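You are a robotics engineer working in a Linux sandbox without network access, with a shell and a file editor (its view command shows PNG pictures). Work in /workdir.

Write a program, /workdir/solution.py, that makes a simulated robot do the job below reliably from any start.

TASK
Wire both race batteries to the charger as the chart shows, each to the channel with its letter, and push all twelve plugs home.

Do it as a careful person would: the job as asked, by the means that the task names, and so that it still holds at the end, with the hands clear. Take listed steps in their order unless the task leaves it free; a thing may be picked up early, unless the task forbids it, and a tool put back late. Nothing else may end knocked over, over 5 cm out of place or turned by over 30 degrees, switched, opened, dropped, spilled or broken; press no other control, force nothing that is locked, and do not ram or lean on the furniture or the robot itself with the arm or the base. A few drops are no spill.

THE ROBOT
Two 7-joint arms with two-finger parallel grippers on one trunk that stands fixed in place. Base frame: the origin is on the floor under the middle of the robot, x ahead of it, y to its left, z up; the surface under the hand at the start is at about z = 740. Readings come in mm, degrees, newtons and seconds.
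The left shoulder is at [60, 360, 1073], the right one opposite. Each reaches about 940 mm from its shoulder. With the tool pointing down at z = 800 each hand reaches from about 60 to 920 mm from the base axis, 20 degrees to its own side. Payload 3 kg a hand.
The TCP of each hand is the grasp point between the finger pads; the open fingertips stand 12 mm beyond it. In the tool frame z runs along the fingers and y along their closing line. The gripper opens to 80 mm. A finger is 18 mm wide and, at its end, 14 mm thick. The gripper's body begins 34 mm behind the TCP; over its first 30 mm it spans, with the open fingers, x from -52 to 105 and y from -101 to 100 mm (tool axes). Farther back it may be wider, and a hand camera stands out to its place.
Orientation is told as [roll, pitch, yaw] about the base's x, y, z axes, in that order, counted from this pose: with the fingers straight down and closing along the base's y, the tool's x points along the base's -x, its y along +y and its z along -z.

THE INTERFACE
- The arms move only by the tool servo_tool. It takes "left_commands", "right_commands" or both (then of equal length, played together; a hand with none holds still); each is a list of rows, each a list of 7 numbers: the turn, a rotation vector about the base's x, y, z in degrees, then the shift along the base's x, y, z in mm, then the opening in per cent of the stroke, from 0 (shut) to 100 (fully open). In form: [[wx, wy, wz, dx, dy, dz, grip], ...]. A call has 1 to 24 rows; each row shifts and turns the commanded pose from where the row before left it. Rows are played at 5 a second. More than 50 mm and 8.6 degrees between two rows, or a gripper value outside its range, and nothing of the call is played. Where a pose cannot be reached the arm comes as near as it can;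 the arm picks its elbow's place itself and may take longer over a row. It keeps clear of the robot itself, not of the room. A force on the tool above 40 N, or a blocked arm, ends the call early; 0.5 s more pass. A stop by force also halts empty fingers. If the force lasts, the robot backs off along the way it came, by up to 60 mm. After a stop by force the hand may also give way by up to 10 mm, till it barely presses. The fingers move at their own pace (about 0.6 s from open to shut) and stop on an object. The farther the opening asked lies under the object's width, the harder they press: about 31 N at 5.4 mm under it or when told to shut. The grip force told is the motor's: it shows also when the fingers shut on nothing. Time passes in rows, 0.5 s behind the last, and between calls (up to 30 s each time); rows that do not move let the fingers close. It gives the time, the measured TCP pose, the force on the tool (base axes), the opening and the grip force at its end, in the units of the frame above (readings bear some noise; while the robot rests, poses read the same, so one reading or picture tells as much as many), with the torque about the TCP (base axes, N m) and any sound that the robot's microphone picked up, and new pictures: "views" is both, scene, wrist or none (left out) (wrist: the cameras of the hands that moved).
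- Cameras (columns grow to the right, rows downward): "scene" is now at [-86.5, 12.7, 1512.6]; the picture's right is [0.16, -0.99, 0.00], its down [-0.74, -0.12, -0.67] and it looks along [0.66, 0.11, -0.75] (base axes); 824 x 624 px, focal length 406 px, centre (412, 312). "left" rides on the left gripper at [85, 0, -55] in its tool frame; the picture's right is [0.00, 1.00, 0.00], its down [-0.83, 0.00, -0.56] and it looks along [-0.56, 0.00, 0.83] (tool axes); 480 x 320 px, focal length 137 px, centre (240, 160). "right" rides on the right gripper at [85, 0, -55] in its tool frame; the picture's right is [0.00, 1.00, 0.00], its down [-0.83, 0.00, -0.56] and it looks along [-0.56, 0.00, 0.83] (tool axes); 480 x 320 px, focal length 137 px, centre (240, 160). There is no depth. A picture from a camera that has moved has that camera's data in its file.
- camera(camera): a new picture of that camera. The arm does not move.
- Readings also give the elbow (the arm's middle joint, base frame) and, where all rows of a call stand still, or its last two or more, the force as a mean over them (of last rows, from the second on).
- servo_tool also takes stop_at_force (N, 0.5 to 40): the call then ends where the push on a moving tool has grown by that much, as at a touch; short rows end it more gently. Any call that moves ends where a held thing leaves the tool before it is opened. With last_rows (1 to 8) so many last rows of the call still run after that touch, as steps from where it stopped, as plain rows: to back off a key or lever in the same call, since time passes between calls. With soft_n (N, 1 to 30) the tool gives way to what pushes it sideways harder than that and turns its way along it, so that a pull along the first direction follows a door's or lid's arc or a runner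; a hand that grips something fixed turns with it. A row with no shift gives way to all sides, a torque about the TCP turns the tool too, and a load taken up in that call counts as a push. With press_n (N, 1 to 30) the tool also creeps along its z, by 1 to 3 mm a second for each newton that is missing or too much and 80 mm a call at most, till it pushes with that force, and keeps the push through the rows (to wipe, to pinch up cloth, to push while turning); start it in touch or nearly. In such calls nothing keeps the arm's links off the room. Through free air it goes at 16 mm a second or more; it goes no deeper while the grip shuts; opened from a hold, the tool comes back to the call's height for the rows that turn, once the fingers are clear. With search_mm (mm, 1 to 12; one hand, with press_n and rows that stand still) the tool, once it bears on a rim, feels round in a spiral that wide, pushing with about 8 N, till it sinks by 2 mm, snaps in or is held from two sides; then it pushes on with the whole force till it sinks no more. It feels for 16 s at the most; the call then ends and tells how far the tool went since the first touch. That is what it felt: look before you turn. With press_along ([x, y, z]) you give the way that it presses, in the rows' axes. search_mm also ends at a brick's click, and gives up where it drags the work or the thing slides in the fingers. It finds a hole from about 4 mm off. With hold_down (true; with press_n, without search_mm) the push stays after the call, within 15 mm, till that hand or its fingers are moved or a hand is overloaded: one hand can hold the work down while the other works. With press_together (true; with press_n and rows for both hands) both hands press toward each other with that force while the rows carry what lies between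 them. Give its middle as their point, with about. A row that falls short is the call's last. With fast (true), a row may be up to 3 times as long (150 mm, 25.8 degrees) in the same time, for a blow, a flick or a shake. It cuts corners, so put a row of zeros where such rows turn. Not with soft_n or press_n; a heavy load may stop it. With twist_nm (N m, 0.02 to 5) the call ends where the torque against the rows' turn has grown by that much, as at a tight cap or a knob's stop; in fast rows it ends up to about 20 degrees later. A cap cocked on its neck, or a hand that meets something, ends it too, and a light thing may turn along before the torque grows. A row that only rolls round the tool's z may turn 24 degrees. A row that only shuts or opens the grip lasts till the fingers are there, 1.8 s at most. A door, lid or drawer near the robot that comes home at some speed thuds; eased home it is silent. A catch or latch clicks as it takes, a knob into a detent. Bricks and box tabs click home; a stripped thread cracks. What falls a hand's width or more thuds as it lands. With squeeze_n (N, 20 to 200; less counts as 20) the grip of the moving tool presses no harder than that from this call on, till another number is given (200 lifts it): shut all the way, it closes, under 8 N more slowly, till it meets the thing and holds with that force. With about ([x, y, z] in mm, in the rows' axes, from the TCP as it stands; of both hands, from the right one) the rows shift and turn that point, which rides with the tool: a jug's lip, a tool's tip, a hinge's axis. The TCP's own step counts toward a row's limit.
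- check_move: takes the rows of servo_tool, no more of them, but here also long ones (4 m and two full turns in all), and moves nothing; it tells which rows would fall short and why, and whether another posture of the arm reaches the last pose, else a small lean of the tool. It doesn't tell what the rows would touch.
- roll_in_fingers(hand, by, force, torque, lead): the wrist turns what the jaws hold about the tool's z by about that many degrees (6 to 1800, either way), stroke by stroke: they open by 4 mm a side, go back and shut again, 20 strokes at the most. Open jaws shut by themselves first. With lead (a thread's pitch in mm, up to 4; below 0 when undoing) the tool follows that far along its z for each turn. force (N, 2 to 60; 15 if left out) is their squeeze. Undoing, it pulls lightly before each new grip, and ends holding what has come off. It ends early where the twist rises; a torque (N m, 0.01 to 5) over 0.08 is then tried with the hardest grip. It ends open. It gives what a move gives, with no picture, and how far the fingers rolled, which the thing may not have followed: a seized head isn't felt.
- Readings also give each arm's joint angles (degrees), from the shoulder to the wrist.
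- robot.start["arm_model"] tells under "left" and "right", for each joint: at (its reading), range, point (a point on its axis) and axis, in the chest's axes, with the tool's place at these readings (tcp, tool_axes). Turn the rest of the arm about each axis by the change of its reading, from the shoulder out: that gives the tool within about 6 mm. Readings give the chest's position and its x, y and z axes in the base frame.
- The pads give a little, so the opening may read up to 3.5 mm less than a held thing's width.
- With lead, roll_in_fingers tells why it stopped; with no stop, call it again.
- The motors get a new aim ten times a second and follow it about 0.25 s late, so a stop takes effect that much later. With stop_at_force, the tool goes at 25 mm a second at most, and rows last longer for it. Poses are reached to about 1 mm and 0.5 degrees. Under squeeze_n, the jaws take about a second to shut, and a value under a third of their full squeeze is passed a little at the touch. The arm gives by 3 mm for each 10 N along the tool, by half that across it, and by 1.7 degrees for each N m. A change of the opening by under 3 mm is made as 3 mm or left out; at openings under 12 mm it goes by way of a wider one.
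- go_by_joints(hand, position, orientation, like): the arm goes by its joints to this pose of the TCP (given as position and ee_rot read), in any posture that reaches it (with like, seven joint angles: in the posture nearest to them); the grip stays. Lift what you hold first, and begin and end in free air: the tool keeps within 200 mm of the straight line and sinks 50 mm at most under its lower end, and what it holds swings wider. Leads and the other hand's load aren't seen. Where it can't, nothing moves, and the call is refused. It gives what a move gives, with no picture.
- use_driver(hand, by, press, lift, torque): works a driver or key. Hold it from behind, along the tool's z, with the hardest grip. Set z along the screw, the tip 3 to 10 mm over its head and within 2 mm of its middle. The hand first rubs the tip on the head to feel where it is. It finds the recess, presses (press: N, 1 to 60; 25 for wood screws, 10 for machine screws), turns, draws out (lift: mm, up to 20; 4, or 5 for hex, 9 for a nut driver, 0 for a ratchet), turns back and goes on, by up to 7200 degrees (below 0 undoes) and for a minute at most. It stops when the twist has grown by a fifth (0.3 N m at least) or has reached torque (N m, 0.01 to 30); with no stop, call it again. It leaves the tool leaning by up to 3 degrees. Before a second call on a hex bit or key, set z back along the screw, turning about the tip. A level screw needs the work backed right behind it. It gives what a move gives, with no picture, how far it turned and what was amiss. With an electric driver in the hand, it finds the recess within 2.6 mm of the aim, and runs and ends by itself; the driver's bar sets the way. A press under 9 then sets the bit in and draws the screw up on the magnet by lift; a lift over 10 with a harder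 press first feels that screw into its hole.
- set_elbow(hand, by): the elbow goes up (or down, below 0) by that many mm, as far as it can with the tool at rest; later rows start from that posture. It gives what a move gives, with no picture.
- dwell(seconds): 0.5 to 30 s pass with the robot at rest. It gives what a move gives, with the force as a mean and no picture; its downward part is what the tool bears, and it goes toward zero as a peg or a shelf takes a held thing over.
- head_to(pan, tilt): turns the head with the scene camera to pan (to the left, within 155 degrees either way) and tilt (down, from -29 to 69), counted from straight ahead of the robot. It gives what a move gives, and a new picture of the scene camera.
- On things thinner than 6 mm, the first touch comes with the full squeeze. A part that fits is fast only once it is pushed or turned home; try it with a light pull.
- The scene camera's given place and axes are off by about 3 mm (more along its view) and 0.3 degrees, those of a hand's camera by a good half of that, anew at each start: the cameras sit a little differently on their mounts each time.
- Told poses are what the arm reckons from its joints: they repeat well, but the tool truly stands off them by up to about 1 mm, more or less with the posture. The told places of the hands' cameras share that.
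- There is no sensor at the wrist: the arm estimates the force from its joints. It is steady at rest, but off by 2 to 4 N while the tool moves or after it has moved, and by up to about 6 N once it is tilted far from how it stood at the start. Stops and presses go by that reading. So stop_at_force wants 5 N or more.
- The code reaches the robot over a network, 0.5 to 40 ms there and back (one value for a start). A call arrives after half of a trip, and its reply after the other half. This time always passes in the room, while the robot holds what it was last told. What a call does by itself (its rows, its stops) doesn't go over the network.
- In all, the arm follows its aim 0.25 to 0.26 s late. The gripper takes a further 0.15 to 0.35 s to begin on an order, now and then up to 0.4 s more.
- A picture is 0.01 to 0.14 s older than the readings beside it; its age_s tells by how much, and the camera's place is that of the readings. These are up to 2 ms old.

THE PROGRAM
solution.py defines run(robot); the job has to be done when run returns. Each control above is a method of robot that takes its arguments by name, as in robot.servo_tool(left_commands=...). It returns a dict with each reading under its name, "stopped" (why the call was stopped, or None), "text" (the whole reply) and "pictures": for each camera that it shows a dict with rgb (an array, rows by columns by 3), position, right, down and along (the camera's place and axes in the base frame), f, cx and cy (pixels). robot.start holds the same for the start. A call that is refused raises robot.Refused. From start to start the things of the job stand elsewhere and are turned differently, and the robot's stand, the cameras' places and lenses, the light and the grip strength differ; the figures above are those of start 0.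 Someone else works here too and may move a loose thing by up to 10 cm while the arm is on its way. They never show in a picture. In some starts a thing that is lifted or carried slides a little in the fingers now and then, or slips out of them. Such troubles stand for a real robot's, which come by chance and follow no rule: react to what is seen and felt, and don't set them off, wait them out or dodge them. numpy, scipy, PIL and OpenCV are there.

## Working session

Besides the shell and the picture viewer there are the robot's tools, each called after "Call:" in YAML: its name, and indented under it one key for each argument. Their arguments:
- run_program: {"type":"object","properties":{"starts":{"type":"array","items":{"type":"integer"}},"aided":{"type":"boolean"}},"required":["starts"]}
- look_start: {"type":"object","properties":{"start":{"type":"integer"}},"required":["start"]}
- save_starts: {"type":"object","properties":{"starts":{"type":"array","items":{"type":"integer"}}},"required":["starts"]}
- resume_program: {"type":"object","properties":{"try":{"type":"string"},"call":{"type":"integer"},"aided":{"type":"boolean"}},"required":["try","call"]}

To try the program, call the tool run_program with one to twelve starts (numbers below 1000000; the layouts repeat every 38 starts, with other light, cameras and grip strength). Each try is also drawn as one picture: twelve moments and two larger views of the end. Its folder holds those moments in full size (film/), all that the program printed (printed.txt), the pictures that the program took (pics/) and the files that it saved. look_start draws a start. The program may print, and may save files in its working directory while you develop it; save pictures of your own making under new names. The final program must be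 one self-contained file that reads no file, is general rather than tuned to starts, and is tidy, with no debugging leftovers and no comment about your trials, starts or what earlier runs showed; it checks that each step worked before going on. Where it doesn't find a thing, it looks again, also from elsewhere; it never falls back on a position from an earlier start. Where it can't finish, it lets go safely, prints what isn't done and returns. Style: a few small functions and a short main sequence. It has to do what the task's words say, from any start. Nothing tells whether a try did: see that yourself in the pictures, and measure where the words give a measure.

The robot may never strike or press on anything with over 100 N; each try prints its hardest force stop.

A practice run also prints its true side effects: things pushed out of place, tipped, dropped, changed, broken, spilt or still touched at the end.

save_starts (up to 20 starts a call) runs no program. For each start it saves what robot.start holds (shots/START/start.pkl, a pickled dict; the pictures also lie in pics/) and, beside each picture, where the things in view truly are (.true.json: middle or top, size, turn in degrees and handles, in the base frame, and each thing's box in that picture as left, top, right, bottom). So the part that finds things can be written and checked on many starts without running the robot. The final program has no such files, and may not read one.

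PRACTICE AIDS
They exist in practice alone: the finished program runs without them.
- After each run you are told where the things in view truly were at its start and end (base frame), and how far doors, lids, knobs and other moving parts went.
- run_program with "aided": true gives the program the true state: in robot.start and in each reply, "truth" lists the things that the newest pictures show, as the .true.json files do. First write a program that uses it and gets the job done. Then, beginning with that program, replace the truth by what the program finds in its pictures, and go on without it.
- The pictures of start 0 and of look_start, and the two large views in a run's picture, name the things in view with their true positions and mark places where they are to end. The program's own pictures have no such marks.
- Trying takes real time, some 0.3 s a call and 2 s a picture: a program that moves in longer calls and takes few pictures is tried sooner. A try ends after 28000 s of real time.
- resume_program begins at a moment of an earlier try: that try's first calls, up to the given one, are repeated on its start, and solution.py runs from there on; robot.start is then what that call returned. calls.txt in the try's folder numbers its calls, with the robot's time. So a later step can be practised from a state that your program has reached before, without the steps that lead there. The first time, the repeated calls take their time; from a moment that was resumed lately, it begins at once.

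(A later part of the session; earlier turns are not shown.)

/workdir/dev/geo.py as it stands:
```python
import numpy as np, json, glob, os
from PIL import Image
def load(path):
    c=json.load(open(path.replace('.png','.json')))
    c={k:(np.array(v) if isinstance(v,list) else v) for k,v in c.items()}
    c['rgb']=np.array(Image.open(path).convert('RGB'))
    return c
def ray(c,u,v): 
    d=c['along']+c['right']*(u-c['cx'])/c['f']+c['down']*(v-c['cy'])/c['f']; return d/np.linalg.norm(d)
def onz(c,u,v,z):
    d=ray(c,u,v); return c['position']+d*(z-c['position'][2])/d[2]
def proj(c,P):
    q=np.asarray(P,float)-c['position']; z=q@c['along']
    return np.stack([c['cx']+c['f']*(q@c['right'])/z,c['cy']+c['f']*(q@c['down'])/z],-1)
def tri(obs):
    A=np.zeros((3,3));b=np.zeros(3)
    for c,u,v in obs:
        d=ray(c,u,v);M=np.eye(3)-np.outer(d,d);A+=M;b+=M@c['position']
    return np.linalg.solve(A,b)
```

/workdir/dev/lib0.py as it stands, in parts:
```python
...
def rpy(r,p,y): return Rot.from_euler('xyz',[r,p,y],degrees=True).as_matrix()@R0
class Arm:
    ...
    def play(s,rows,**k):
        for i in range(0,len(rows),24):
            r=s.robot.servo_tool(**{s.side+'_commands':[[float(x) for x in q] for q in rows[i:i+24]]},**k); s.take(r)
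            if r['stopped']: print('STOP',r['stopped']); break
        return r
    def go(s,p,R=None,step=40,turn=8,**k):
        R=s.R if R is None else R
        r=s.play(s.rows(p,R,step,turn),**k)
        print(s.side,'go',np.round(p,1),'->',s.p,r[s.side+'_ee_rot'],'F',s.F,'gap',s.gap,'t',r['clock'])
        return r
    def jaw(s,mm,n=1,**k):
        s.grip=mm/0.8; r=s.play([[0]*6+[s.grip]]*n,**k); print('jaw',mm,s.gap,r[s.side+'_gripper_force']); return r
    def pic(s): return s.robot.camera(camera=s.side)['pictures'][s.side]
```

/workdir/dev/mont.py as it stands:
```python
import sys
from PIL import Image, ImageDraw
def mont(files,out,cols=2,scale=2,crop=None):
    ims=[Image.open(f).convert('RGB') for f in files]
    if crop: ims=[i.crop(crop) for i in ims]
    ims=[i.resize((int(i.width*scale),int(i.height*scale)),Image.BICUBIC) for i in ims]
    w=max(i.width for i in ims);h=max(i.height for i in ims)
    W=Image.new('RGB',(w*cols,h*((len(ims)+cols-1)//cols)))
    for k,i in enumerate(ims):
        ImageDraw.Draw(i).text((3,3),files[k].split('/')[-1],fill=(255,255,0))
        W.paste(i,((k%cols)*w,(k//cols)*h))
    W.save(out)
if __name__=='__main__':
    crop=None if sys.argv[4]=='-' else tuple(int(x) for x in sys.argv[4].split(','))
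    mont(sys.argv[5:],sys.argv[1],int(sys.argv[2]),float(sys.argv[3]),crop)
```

View /workdir/v/a.png

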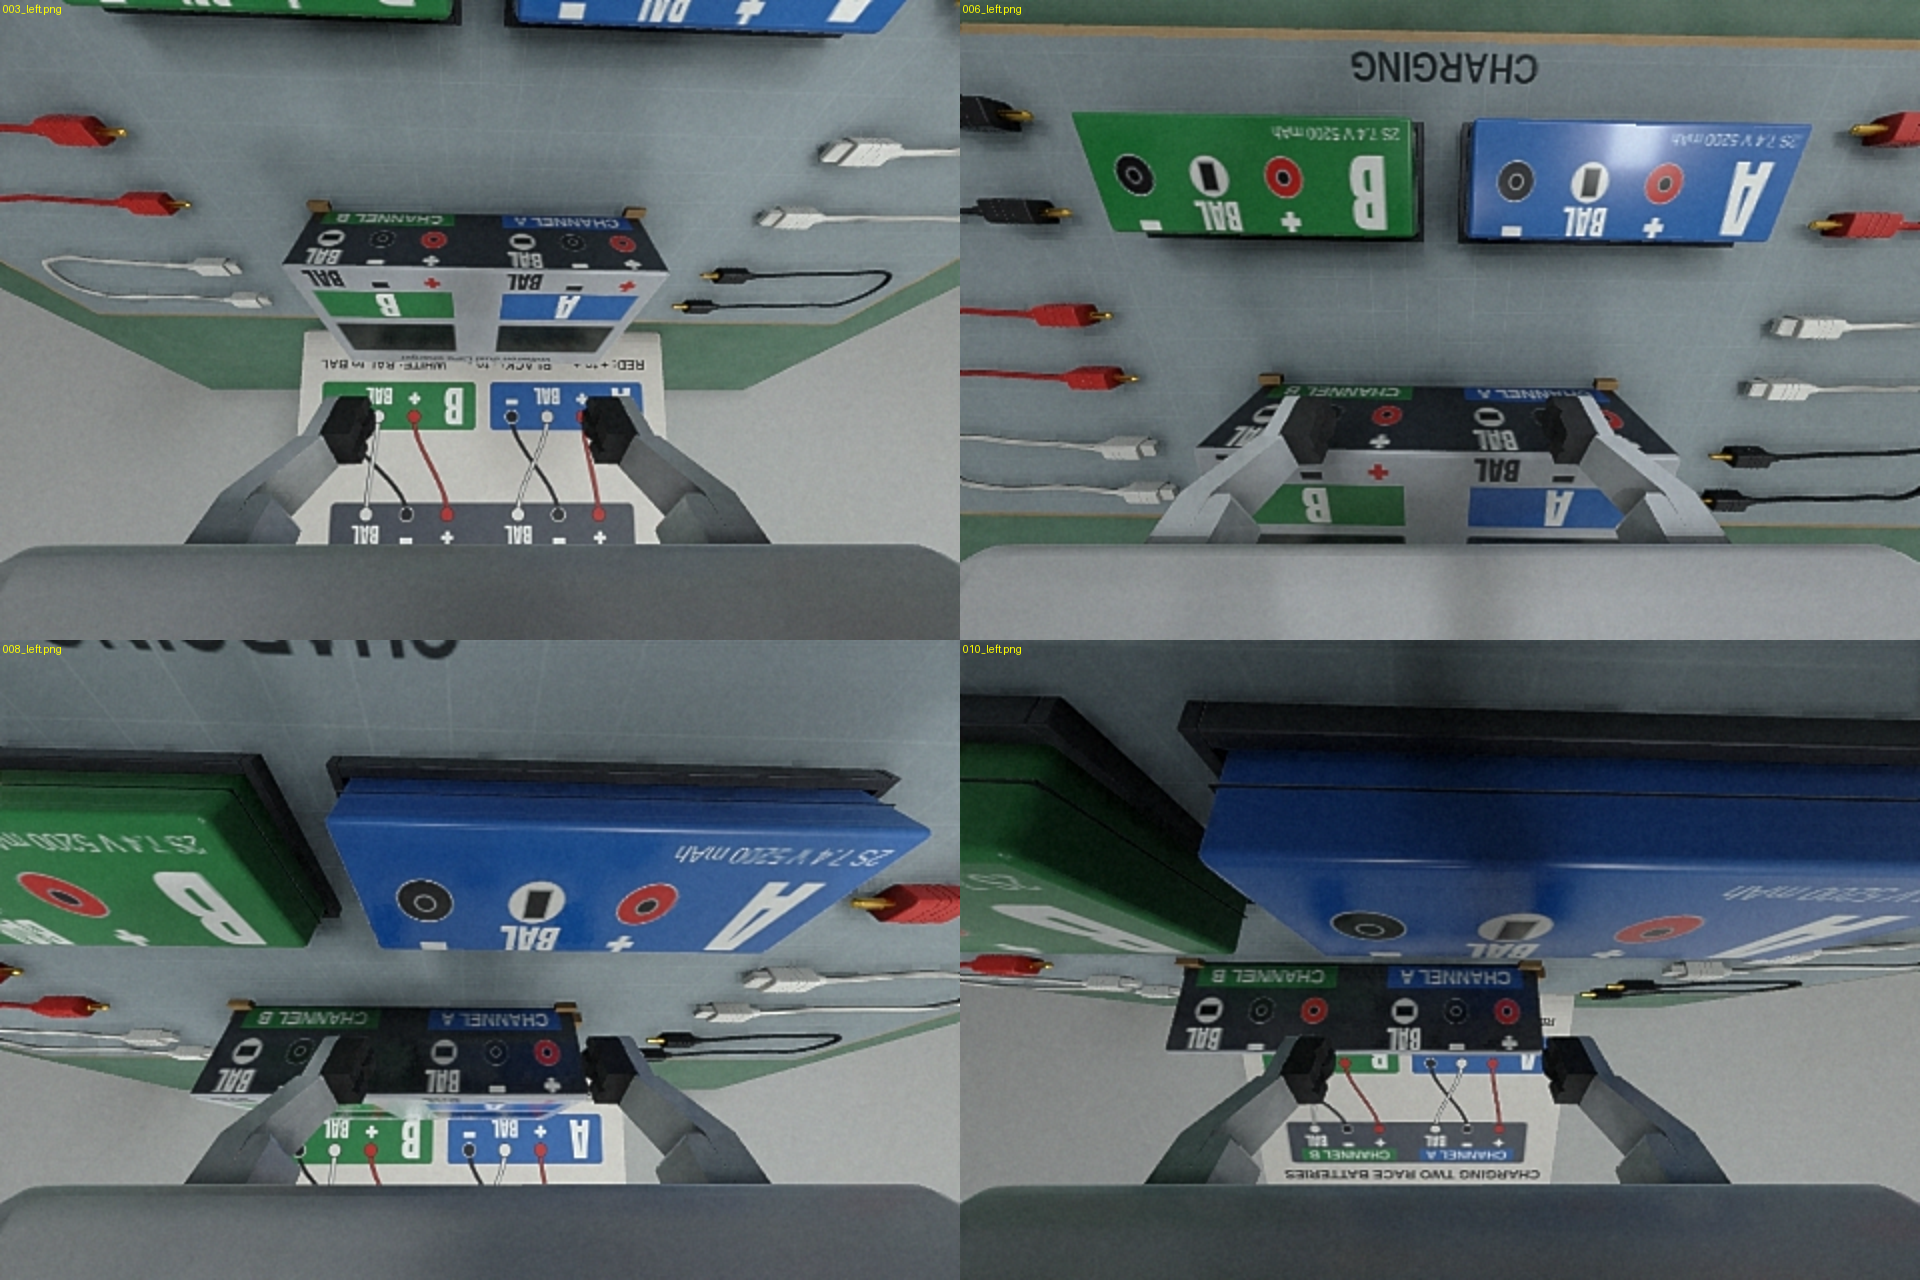

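View /workdir/v/b.png

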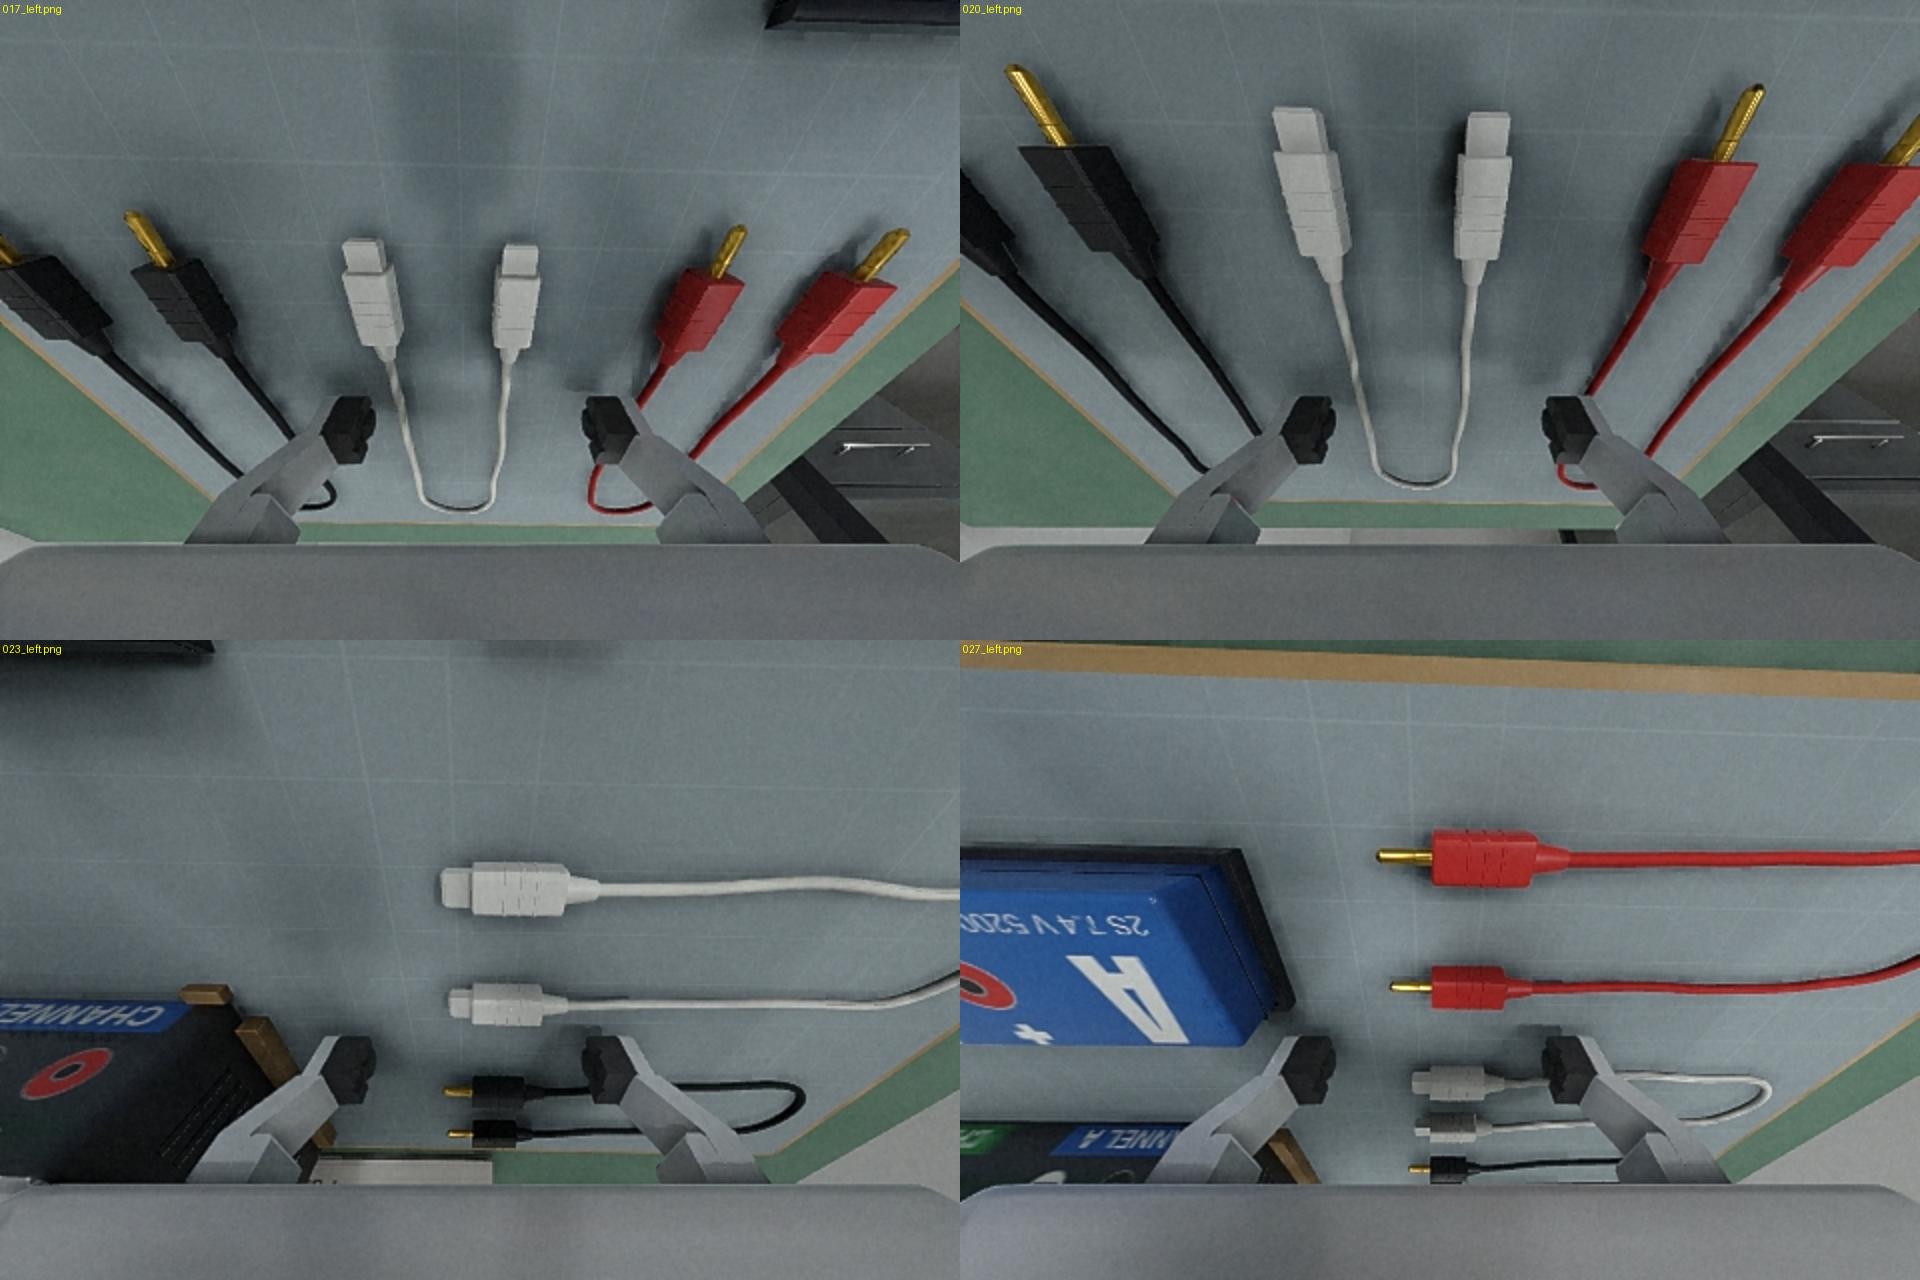

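```bash
cd /workdir; python3 - <<'E'
import sys; sys.path.insert(0,'dev')
from geo import *
import cv2
np.set_printoptions(suppress=True,precision=1)
A='runs/004_start0/pics/%03d_left.png';B='runs/005_start0/pics/%03d_left.png'
def T(name,*o):
    obs=[(load(f),(x%960)/2,(y%640)/2) for f,x,y in o]
    P=tri(obs); print(name,P,[np.round(proj(c,P)-[u,v],1).tolist() for c,u,v in obs])
T('A red',(A%4,246,275),(A%12,1511,933),(A%15,597,221),(A%17,1698,201),(B%6,1664,184),(B%8,647,905))
T('A bal',(A%4,183,274),(A%12,1443,933),(A%15,486,220),(A%17,1535,198),(B%6,1590,182),(B%8,537,904))
T('A blk',(A%4,120,273),(A%12,1374,932),(A%15,374,218),(A%17,1366,194),(B%6,1515,181),(B%8,424,902))
T('B red',(A%12,1153,930),(A%23,394,790),(A%28,1508,966),(B%6,1283,178))
T('B bal',(A%12,1081,929),(A%23,208,786),(A%28,1420,964),(B%6,1209,176))
T('B blk',(A%12,1008,929),(A%28,1332,963),(B%6,1134,175))
T('cA red',(A%6,1173,454),(A%12,1481,1089),(A%15,536,464),(A%23,833,1143),(B%3,622,243),(B%8,547,1052),(B%10,1507,1011))
T('cA blk',(A%6,1106,453),(A%12,1433,1089),(A%15,472,464),(B%3,572,242),(B%8,496,1052),(B%10,1456,1011))
T('cA bal',(A%6,1037,453),(A%12,1386,1089),(A%15,408,464),(B%3,522,241),(B%8,444,1052),(B%10,1404,1011))
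T('cB red',(A%23,538,1141),(A%28,1547,1137),(B%3,434,240),(B%10,1313,1010),(B%6,1387,414))
T('cB blk',(A%23,457,1140),(A%28,1492,1136),(B%3,382,239),(B%10,1261,1010),(A%15,233,462))
T('cB bal',(A%23,376,1139),(A%28,1437,1136),(B%3,331,238),(B%10,1209,1010),(A%15,168,461))
T('c top L',(A%12,1520,1129),(A%15,594,521),(B%3,668,271),(B%10,1544,1051))
T('c top R',(A%12,1147,1127),(A%15,68,519),(B%3,283,264),(B%10,1166,1049))
c=load(B%3); print('c back',onz(c,620/2,362/2,809),onz(c,335/2,358/2,809))
c=load(B%6)
for p in [(1472,120),(1812,124),(1765,242),(1470,238),(1072,112),(1413,119),(1416,236),(1114,231)]: print(onz(c,(p[0]-960)/2,p[1]/2,774))
print('chart',onz(load(B%3),662/2,334/2,741),onz(load(B%3),304/2,331/2,741))
T('chart A red top',(B%3,598,515),(B%10,1499,1128))
T('chart A red bot',(B%3,585,416),(B%10,1493,1063),(B%8,541,1150))
# plug dims
c=load(B%27)
for p in [(1376,856),(1433,856)]: print('pin',onz(c,(p[0]-960)/2,(p[1]-640)/2,754.3))
for p in [(1433,857),(1433,886),(1532,857),(1532,886)]: print('top',onz(c,(p[0]-960)/2,(p[1]-640)/2,759.8))
print(onz(c,(1568-960)/2,(858-640)/2,754.3))
c=load(B%20)
for p in [(1464,156),(1512,157),(1454,258),(1499,260)]: print('wtop',onz(c,(p[0]-960)/2,(p[1])/2,759.8))
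for p in [(1468,116),(1510,117),(1466,155),(1507,156)]: print('wnose',onz(c,(p[0]-960)/2,(p[1])/2,757))
E
python3 dev/mont.py v/a.png 1 5 330,170,520,290 shots/16/pics/000_scene.png;python3 dev/mont.py v/b.png 2 7 130,35,300,150 runs/005_start0/pics/020_left.png runs/005_start0/pics/017_left.png; python3 -c "
from PIL import Image
a=Image.open('v/a.png');b=Image.open('runs/004_start0/pics/017_left.png').crop((380,160,480,250)).resize((900,810),Image.BICUBIC);c=Image.open('runs/004_start0/pics/017_left.png').crop((250,60,330,140)).resize((640,640),Image.BICUBIC)
W=Image.new('RGB',(1850,1250));W.paste(a,(0,0));W.paste(b,(950,0));W.paste(c,(0,605));W.save('v/a.png')"
```

```text
A red [615.5 158.1 774.4] [[0.4, 0.1], [-0.0, 0.3], [-0.2, -0.1], [-0.2, 0.1], [-0.2, -0.6], [0.3, 0.4]]
A bal [614.8 126.5 774.9] [[0.7, 0.2], [-0.3, 0.2], [-0.3, -0.4], [-1.0, -0.5], [0.2, -0.4], [0.7, 0.6]]
A blk [614.2  94.6 774.7] [[1.3, 0.1], [-0.6, 0.2], [-0.6, -0.3], [-1.6, -0.7], [0.3, -0.4], [1.2, 0.6]]
B red [612.7  -5.5 773.5] [[-0.1, -0.2], [0.5, 0.5], [-0.1, 0.1], [-0.1, -0.1]]
B bal [611.9 -37.6 773.5] [[-0.1, -0.2], [1.2, 0.0], [0.0, 0.2], [-0.4, 0.0]]
B blk [611.3 -69.5 773.7] [[0.1, -0.3], [0.0, 0.3], [-0.1, 0.0]]
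cA red [732.2 151.8 781. ] [[1.4, -1.1], [-0.7, 0.5], [-0.6, -0.3], [1.9, -0.2], [-0.1, 0.4], [0.2, 0.4], [-0.0, -0.1]]
cA blk [731.  119.9 781.3] [[0.7, -1.0], [-0.1, 0.4], [-0.3, -0.6], [0.2, 0.2], [0.1, 0.5], [0.0, 0.0]]
cA bal [730.2  88.1 781.6] [[1.0, -1.1], [-0.3, 0.5], [-0.2, -0.7], [-0.0, 0.2], [0.2, 0.5], [0.3, 0.1]]
cB red [729.7  32.4 780.9] [[0.3, -0.3], [0.3, 0.1], [-0.5, -0.1], [0.6, -0.1], [-0.5, 0.2]]
cB blk [729.6   0.2 780.8] [[-0.0, 0.1], [0.2, 0.5], [-0.3, 0.1], [0.5, -0.2], [-0.2, -0.8]]
cB bal [728.9 -31.7 780.8] [[-0.1, 0.4], [0.4, 0.3], [-0.5, 0.1], [0.2, -0.3], [0.3, -0.6]]
c top L [733.6 173.1 804.9] [[-0.3, -0.4], [-0.6, -0.5], [0.8, 0.5], [0.0, 0.0]]
c top R [729.  -51.1 804.6] [[-0.5, 0.5], [1.5, -2.2], [-0.3, 0.3], [0.5, 0.5]]
c back [839.3 187.  809. ] [833.  -63.9 809. ]
[592.3  75.3 774. ]
[594.4 212.5 774. ]
[640.2 211.3 774. ]
[637.9  76.  774. ]
[588.6 -85.6 774. ]
[591.8  51.5 774. ]
[636.9  51.3 774. ]
[634.2 -86.8 774. ]
chart [897.4 282.8 741. ] [ 892.8 -147.4  741. ]
chart A red top [992.8 193.6 918.3] [[-0.1, -0.1], [0.1, 0.0]]
chart A red bot [931.2 178.7 828.1] [[-0.8, -0.3], [0.3, 0.2], [0.4, 0.2]]
pin [591.  253.4 754.3]
pin [591.  267.5 754.3]
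top [589.9 267.6 759.8]
top [596.7 267.5 759.8]
top [589.9 290.3 759.8]
top [596.6 291.6 759.8]
[591.4 301.1 754.3]
wtop [694.3 266.9 759.8]
wtop [683.7 267.1 759.8]
wtop [695.8 290.3 759.8]
wtop [683.7 290.9 759.8]
wnose [693.6 259.7 757. ]
wnose [684.6 259.9 757. ]
wnose [693.6 266.9 757. ]
wnose [684.2 267.1 757. ]
```

View /workdir/v/a.png

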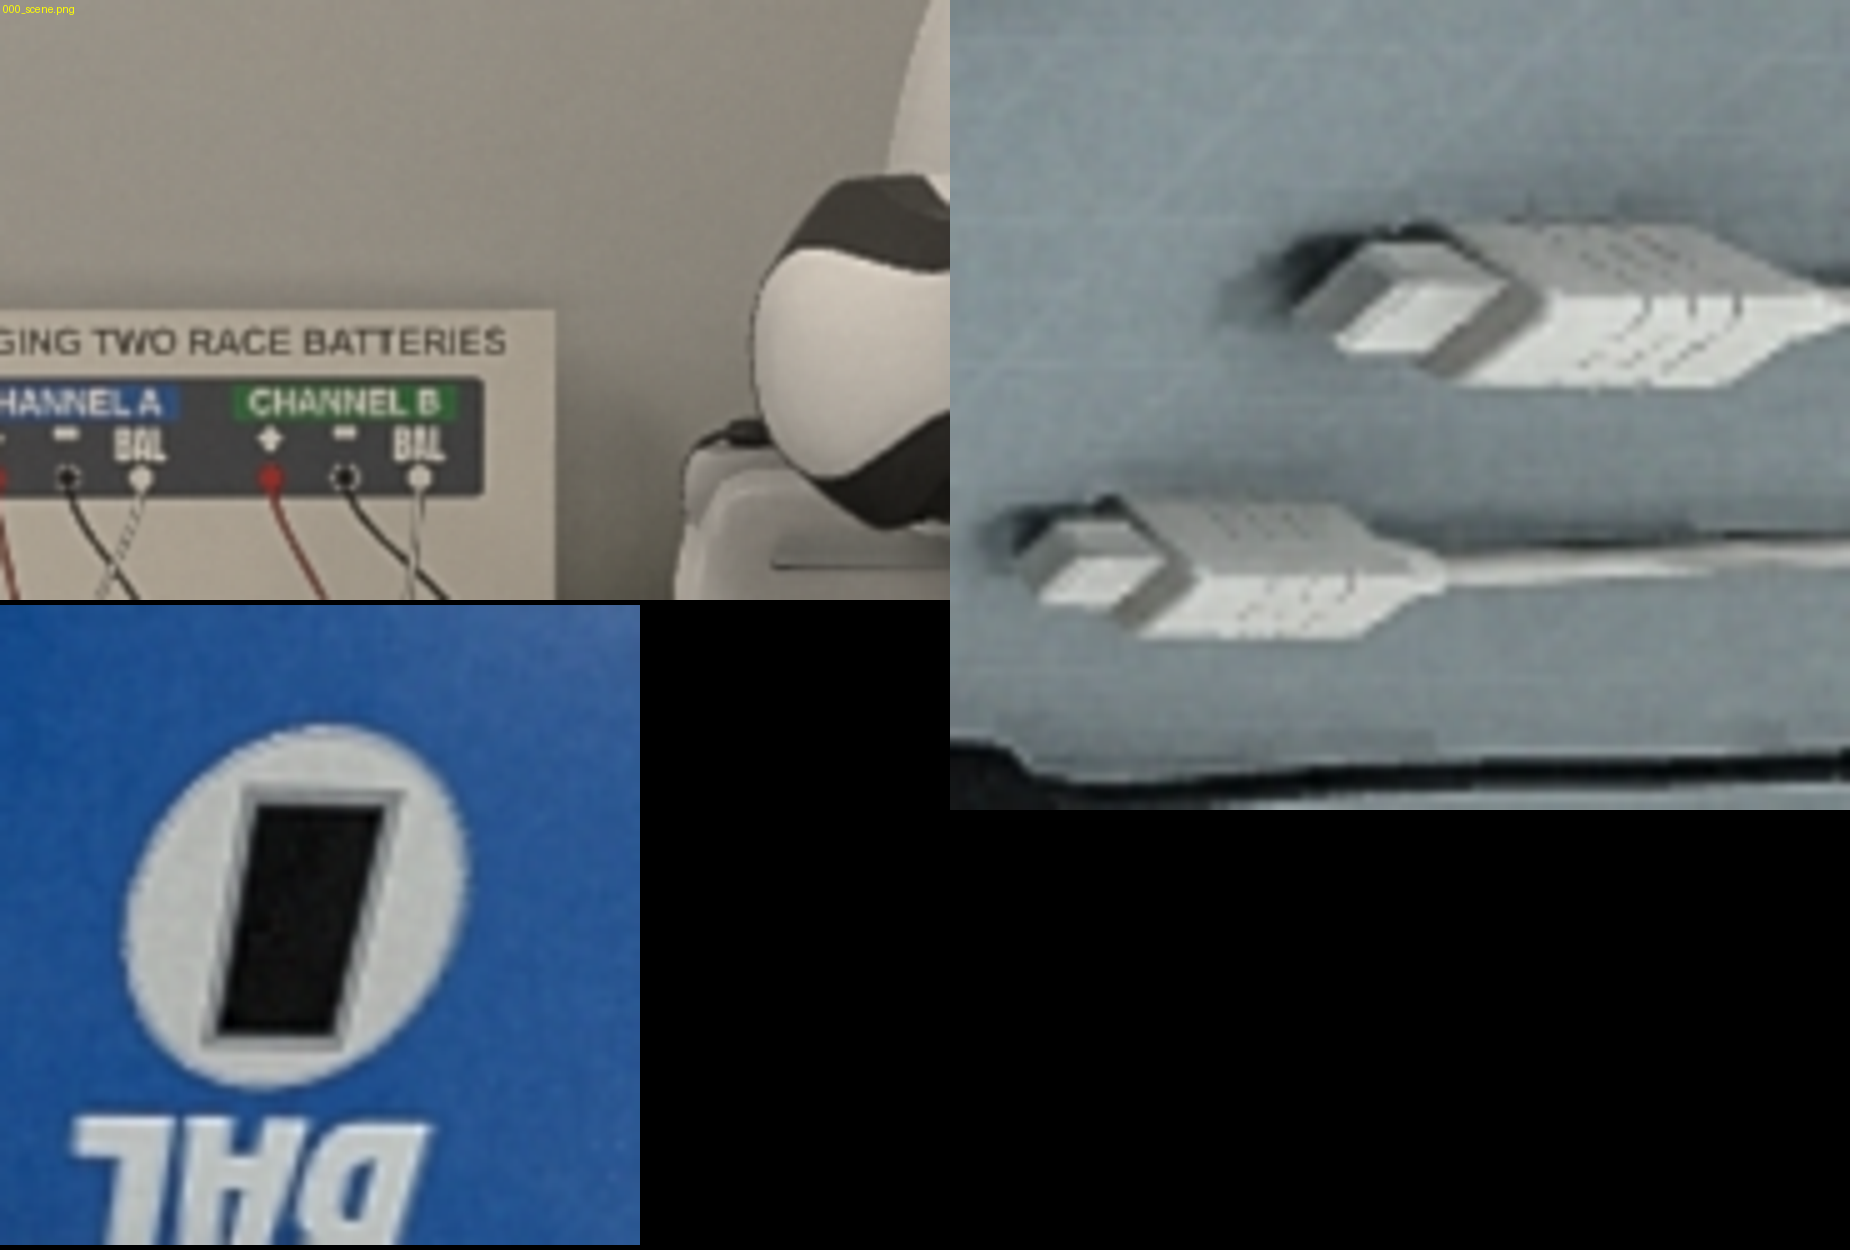

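```bash
cd /workdir; cat > dev/e3.py <<'E'
def lean(yaw,ax,deg): return Rot.from_rotvec(np.array(ax,float)*deg,degrees=True).as_matrix()@rpy(0,0,yaw)
def run(robot):
    L=Arm(robot,'left'); Rr=Arm(robot,'right')
    L.jaw(10)
    def touch(y,R,z0,tag):
        L.go([662,y,z0+25],R); L.go([662,y,z0],R)
        n=24; r=L.play([[0,0,0,0,0,-2.0,L.grip]]*n,stop_at_force=6)
        print('TOUCH',tag,L.p,L.F,r['left_torque'],r['left_joint angles'])
        L.go(L.p+[0,0,25])
    L.go([662,345,880],rpy(0,0,-90))
    for th,z0 in [(0,775),(15,775),(22,780),(30,790),(40,810),(50,830),(65,860)]:
        touch(345,lean(-90,[1,0,0],-th),z0,f'camlow {th}')
    L.go([662,400,900],rpy(0,0,-90)); L.go([662,400,900],rpy(0,0,0)); L.go([662,400,880],rpy(0,0,90))
    for th,z0 in [(30,780),(45,785),(55,790),(62,795),(70,800),(80,810),(90,820)]:
        touch(380,lean(90,[1,0,0],-th),z0,f'camhigh {th}')
    L.go([560,250,950],rpy(0,0,0))
    Rr.go([560,20,950],lean(0,[1,0,0],0))
    Rr.go([540,20,1000],lean(90*0-90,[1,0,0],56)); Rr.pic()
E
cat dev/lib0.py dev/e3.py | sed '/Rr.go(\[560,20,950\]/d; s/Rr.go(\[540,20,1000\]/Rr.go([540,50,1040]/' > solution.py
```

```text
(no output)
```

Call:
run_program:
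  starts: [0]
  aided: true

```text
start 0: the program ran to its end; ended at 104 s after 64 calls; force stops 0; side effects: none; picture: runs/006_start0/film.png
truly, at the start (base frame, mm): red lead middle [614.0, 372.0, 752.0]; red plug middle [591.0, 278.0, 754.0], turned 179.0 degrees; red plug middle [633.0, 277.0, 754.0], turned 179.0 degrees; white lead middle [712.0, 370.0, 752.0]; white plug middle [689.0, 279.0, 754.0], turned 179.0 degrees; white plug middle [731.0, 279.0, 754.0], turned 179.0 degrees; black lead middle [809.0, 368.0, 752.0]; black plug middle [787.0, 274.0, 754.0], turned 179.0 degrees; black plug middle [829.0, 274.0, 754.0], turned 179.0 degrees; black lead middle [602.0, -245.0, 752.0]; black plug middle [583.0, -151.0, 754.0], turned -1.0 degrees; black plug middle [625.0, -151.0, 754.0], turned -1.0 degrees; red lead middle [700.0, -247.0, 752.0]; red plug middle [681.0, -153.0, 754.0], turned -1.0 degrees; red plug middle [723.0, -153.0, 754.0], turned -1.0 degrees; white lead middle [798.0, -248.0, 752.0]
truly, at the end (base frame, mm): red lead middle [614.0, 372.0, 752.0]; red plug middle [591.0, 278.0, 754.0], turned 179.0 degrees; red plug middle [633.0, 277.0, 754.0], turned 179.0 degrees; white lead middle [712.0, 370.0, 752.0]; white plug middle [689.0, 279.0, 754.0], turned 179.0 degrees; white plug middle [731.0, 279.0, 754.0], turned 179.0 degrees; black lead middle [809.0, 368.0, 752.0]; black plug middle [787.0, 274.0, 754.0], turned 179.0 degrees; black plug middle [829.0, 274.0, 754.0], turned 179.0 degrees; black lead middle [602.0, -245.0, 752.0]; black plug middle [583.0, -151.0, 754.0], turned -1.0 degrees; black plug middle [625.0, -151.0, 754.0], turned -1.0 degrees; red lead middle [700.0,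 -247.0, 752.0]; red plug middle [681.0, -153.0, 754.0], turned -1.0 degrees; red plug middle [723.0, -153.0, 754.0], turned -1.0 degrees; white lead middle [798.0, -248.0, 752.0]
62.0, 90.2] F [-0.6  2.  -0.6] gap 10.3 t 76.9
left go [662 380 795] -> [662.9 379.5 796. ] [-0.2, 62.1, 89.5] F [-2.5  1.9  1.5] gap 10.3 t 77.6
STOP stopped in row 14 (left hand): the force on the tool changed by as much as was asked; the commanded pose now lies on the row's line, as far along as the tool got
TOUCH camhigh 62 [663.2 379.6 773.7] [-1.2  2.6  0.8] [0.02, 0.05, 0.18] [-27.9, 51.5, 13.3, 96.3, 51.3, 69.0, 37.0]
left go [663.2 379.6 798.7] -> [662.5 379.1 797.5] [-0.1, 62.1, 89.8] F [-1.1  3.2 -0.7] gap 10.3 t 81.7
left go [662 380 825] -> [662.4 380.3 826.3] [-0.2, 69.7, 89.7] F [-1.2  3.1 -0.5] gap 10.3 t 82.5
left go [662 380 800] -> [661.9 379.6 800.1] [-0.4, 69.9, 89.5] F [-1.2  2.  -0.1] gap 10.3 t 83.2
STOP stopped in row 11 (left hand): the force on the tool changed by as much as was asked; the commanded pose now lies on the row's line, as far along as the tool got
TOUCH camhigh 70 [661.7 380.1 782.4] [0.1 3.  1.3] [-0.02, 0.16, 0.16] [-31.0, 54.4, 14.9, 93.6, 53.3, 76.0, 35.9]
left go [661.7 380.1 807.4] -> [661.4 379.9 807. ] [-0.1, 70.0, 89.9] F [-0.7  2.4 -0.2] gap 10.3 t 86.6
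left go [662 380 835] -> [662.4 380.2 835.2] [-0.3, 80.1, 89.6] F [-0.9  1.9  0.1] gap 10.3 t 87.6
left go [662 380 810] -> [661.9 379.9 810.8] [-0.7, 80.2, 89.3] F [-1.3  3.5 -1.5] gap 10.3 t 88.3
STOP stopped in row 11 (left hand): the force on the tool changed by as much as was asked; the commanded pose now lies on the row's line, as far along as the tool got
TOUCH camhigh 80 [662.  379.8 792.4] [-0.2  2.5 -0.9] [-0.02, 0.14, 0.27] [-34.2, 58.9, 16.8, 89.5, 55.4, 84.4, 35.5]
left go [662.  379.8 817.4] -> [661.6 380.1 816.6] [0.4, 80.1, 90.4] F [-0.4  2.6  0.1] gap 10.3 t 91.8
left go [662 380 845] -> [662.4 380.1 845.4] [6.3, 89.9, 96.6] F [-1.5  3.7 -0.7] gap 10.3 t 92.8
left go [662 380 820] -> [662.1 379.9 820.6] [-30.3, 89.9, 59.5] F [-1.1  3.2 -0.4] gap 10.3 t 93.5
STOP stopped in row 12 (left hand): the force on the tool changed by as much as was asked; the commanded pose now lies on the row's line, as far along as the tool got
TOUCH camhigh 90 [662.4 379.7 800.6] [-1.7  3.2 -0.1] [0.08, 0.09, 0.29] [-36.7, 63.9, 18.8, 85.1, 57.3, 91.9, 35.9]
left go [662.4 379.7 825.6] -> [661.8 379.5 826.2] [-5.0, 89.8, 84.8] F [-0.4  3.9 -0.9] gap 10.3 t 97.4
left go [560 250 950] -> [559.7 250.2 950.1] [0.1, 0.2, -0.1] F [-1.5  1.   0.1] gap 10.3 t 101.0
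right go [ 540   50 1040] -> [ 539.1   50.2 1039.1] [-0.4, 55.9, -90.5] F [-1.7 -0.3  1.4] gap 79.9 t 104.1
```

```bash
cd /workdir; R=$(ls -d runs/* | tail -1); grep -E "TOUCH|STOP" $R/printed.txt; ls $R/pics
```

```text
STOP stopped in row 10 (left hand): the force on the tool changed by as much as was asked; the commanded pose now lies on the row's line, as far along as the tool got
TOUCH camlow 0 [662.1 344.6 761.5] [-1.2 -1.  -0.1] [0.03, -0.12, 0.02] [-3.2, 38.6, 4.3, 113.6, -5.1, 27.8, -85.3]
STOP stopped in row 9 (left hand): the force on the tool changed by as much as was asked; the commanded pose now lies on the row's line, as far along as the tool got
TOUCH camlow 15 [662.4 346.7 763.2] [-0.1  1.4  0.9] [-0.05, 0.02, -0.03] [-18.1, 40.4, 17.1, 112.8, 8.0, 29.8, -101.8]
STOP stopped in row 11 (left hand): the force on the tool changed by as much as was asked; the commanded pose now lies on the row's line, as far along as the tool got
TOUCH camlow 22 [662.6 345.  763.7] [-0.4  1.9  0.5] [-0.18, -0.07, 0.08] [-24.3, 42.1, 22.6, 112.1, 13.2, 31.2, -108.2]
STOP stopped in row 15 (left hand): the force on the tool changed by as much as was asked; the commanded pose now lies on the row's line, as far along as the tool got
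TOUCH camlow 30 [662.5 345.9 764.2] [-1.   1.9  1.2] [-0.21, -0.12, 0.1] [-31.0, 45.0, 27.9, 110.4, 18.3, 34.8, -115.1]
STOP stopped in row 21 (left hand): the force on the tool changed by as much as was asked; the commanded pose now lies on the row's line, as far along as the tool got
TOUCH camlow 40 [662.7 345.8 772.4] [-0.6  0.6  1.1] [-0.04, 0.03, 0.01] [-37.7, 47.9, 33.0, 108.5, 23.4, 40.4, -121.8]
STOP stopped in row 23 (left hand): the force on the tool changed by as much as was asked; the commanded pose now lies on the row's line, as far along as the tool got
TOUCH camlow 50 [662.4 345.5 790. ] [-0.5  1.3  0. ] [-0.08, 0.02, -0.03] [-43.4, 50.3, 37.1, 106.7, 27.8, 47.0, -126.3]
STOP stopped in row 23 (left hand): the force on the tool changed by as much as was asked; the commanded pose now lies on the row's line, as far along as the tool got
TOUCH camlow 65 [662.4 344.5 818.6] [-1.1  2.6 -1.1] [-0.1, -0.05, 0.11] [-50.0, 55.3, 41.6, 102.8, 33.0, 58.6, -130.4]
STOP stopped in row 10 (left hand): the force on the tool changed by as much as was asked; the commanded pose now lies on the row's line, as far along as the tool got
TOUCH camhigh 30 [661.4 381.2 764.1] [ 0.5  1.1 -0.7] [-0.02, 0.07, -0.04] [-13.3, 41.2, 6.0, 107.7, 39.3, 43.1, 49.8]
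STOP stopped in row 13 (left hand): the force on the tool changed by as much as was asked; the commanded pose now lies on the row's line, as far along as the tool got
TOUCH camhigh 45 [662.4 379.7 763.9] [0.1 2.6 1.1] [-0.09, 0.08, 0.03] [-21.1, 45.6, 10.2, 102.8, 46.6, 54.5, 41.5]
STOP stopped in row 14 (left hand): the force on the tool changed by as much as was asked; the commanded pose now lies on the row's line, as far along as the tool got
TOUCH camhigh 55 [661.7 380.2 766.3] [-1.4  1.3  0.3] [0.0, 0.23, 0.07] [-25.6, 49.5, 12.1, 98.6, 49.5, 63.8, 38.4]
STOP stopped in row 14 (left hand): the force on the tool changed by as much as was asked; the commanded pose now lies on the row's line, as far along as the tool got
TOUCH camhigh 62 [663.2 379.6 773.7] [-1.2  2.6  0.8] [0.02, 0.05, 0.18] [-27.9, 51.5, 13.3, 96.3, 51.3, 69.0, 37.0]
STOP stopped in row 11 (left hand): the force on the tool changed by as much as was asked; the commanded pose now lies on the row's line, as far along as the tool got
TOUCH camhigh 70 [661.7 380.1 782.4] [0.1 3.  1.3] [-0.02, 0.16, 0.16] [-31.0, 54.4, 14.9, 93.6, 53.3, 76.0, 35.9]
STOP stopped in row 11 (left hand): the force on the tool changed by as much as was asked; the commanded pose now lies on the row's line, as far along as the tool got
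TOUCH camhigh 80 [662.  379.8 792.4] [-0.2  2.5 -0.9] [-0.02, 0.14, 0.27] [-34.2, 58.9, 16.8, 89.5, 55.4, 84.4, 35.5]
STOP stopped in row 12 (left hand): the force on the tool changed by as much as was asked; the commanded pose now lies on the row's line, as far along as the tool got
TOUCH camhigh 90 [662.4 379.7 800.6] [-1.7  3.2 -0.1] [0.08, 0.09, 0.29] [-36.7, 63.9, 18.8, 85.1, 57.3, 91.9, 35.9]
000_left.json
000_left.png
000_right.json
000_right.png
000_scene.json
000_scene.png
081_right.json
081_right.png
```

```bash
cd /workdir; python3 dev/mont.py v/a.png 2 2 - runs/006_start0/pics/081_right.png; ls runs/006_start0/film
```

```text
00_0s.png
01_11s.png
02_17s.png
03_27s.png
04_41s.png
05_49s.png
06_60s.png
07_66s.png
08_77s.png
09_88s.png
10_93s.png
11_104s.png
```

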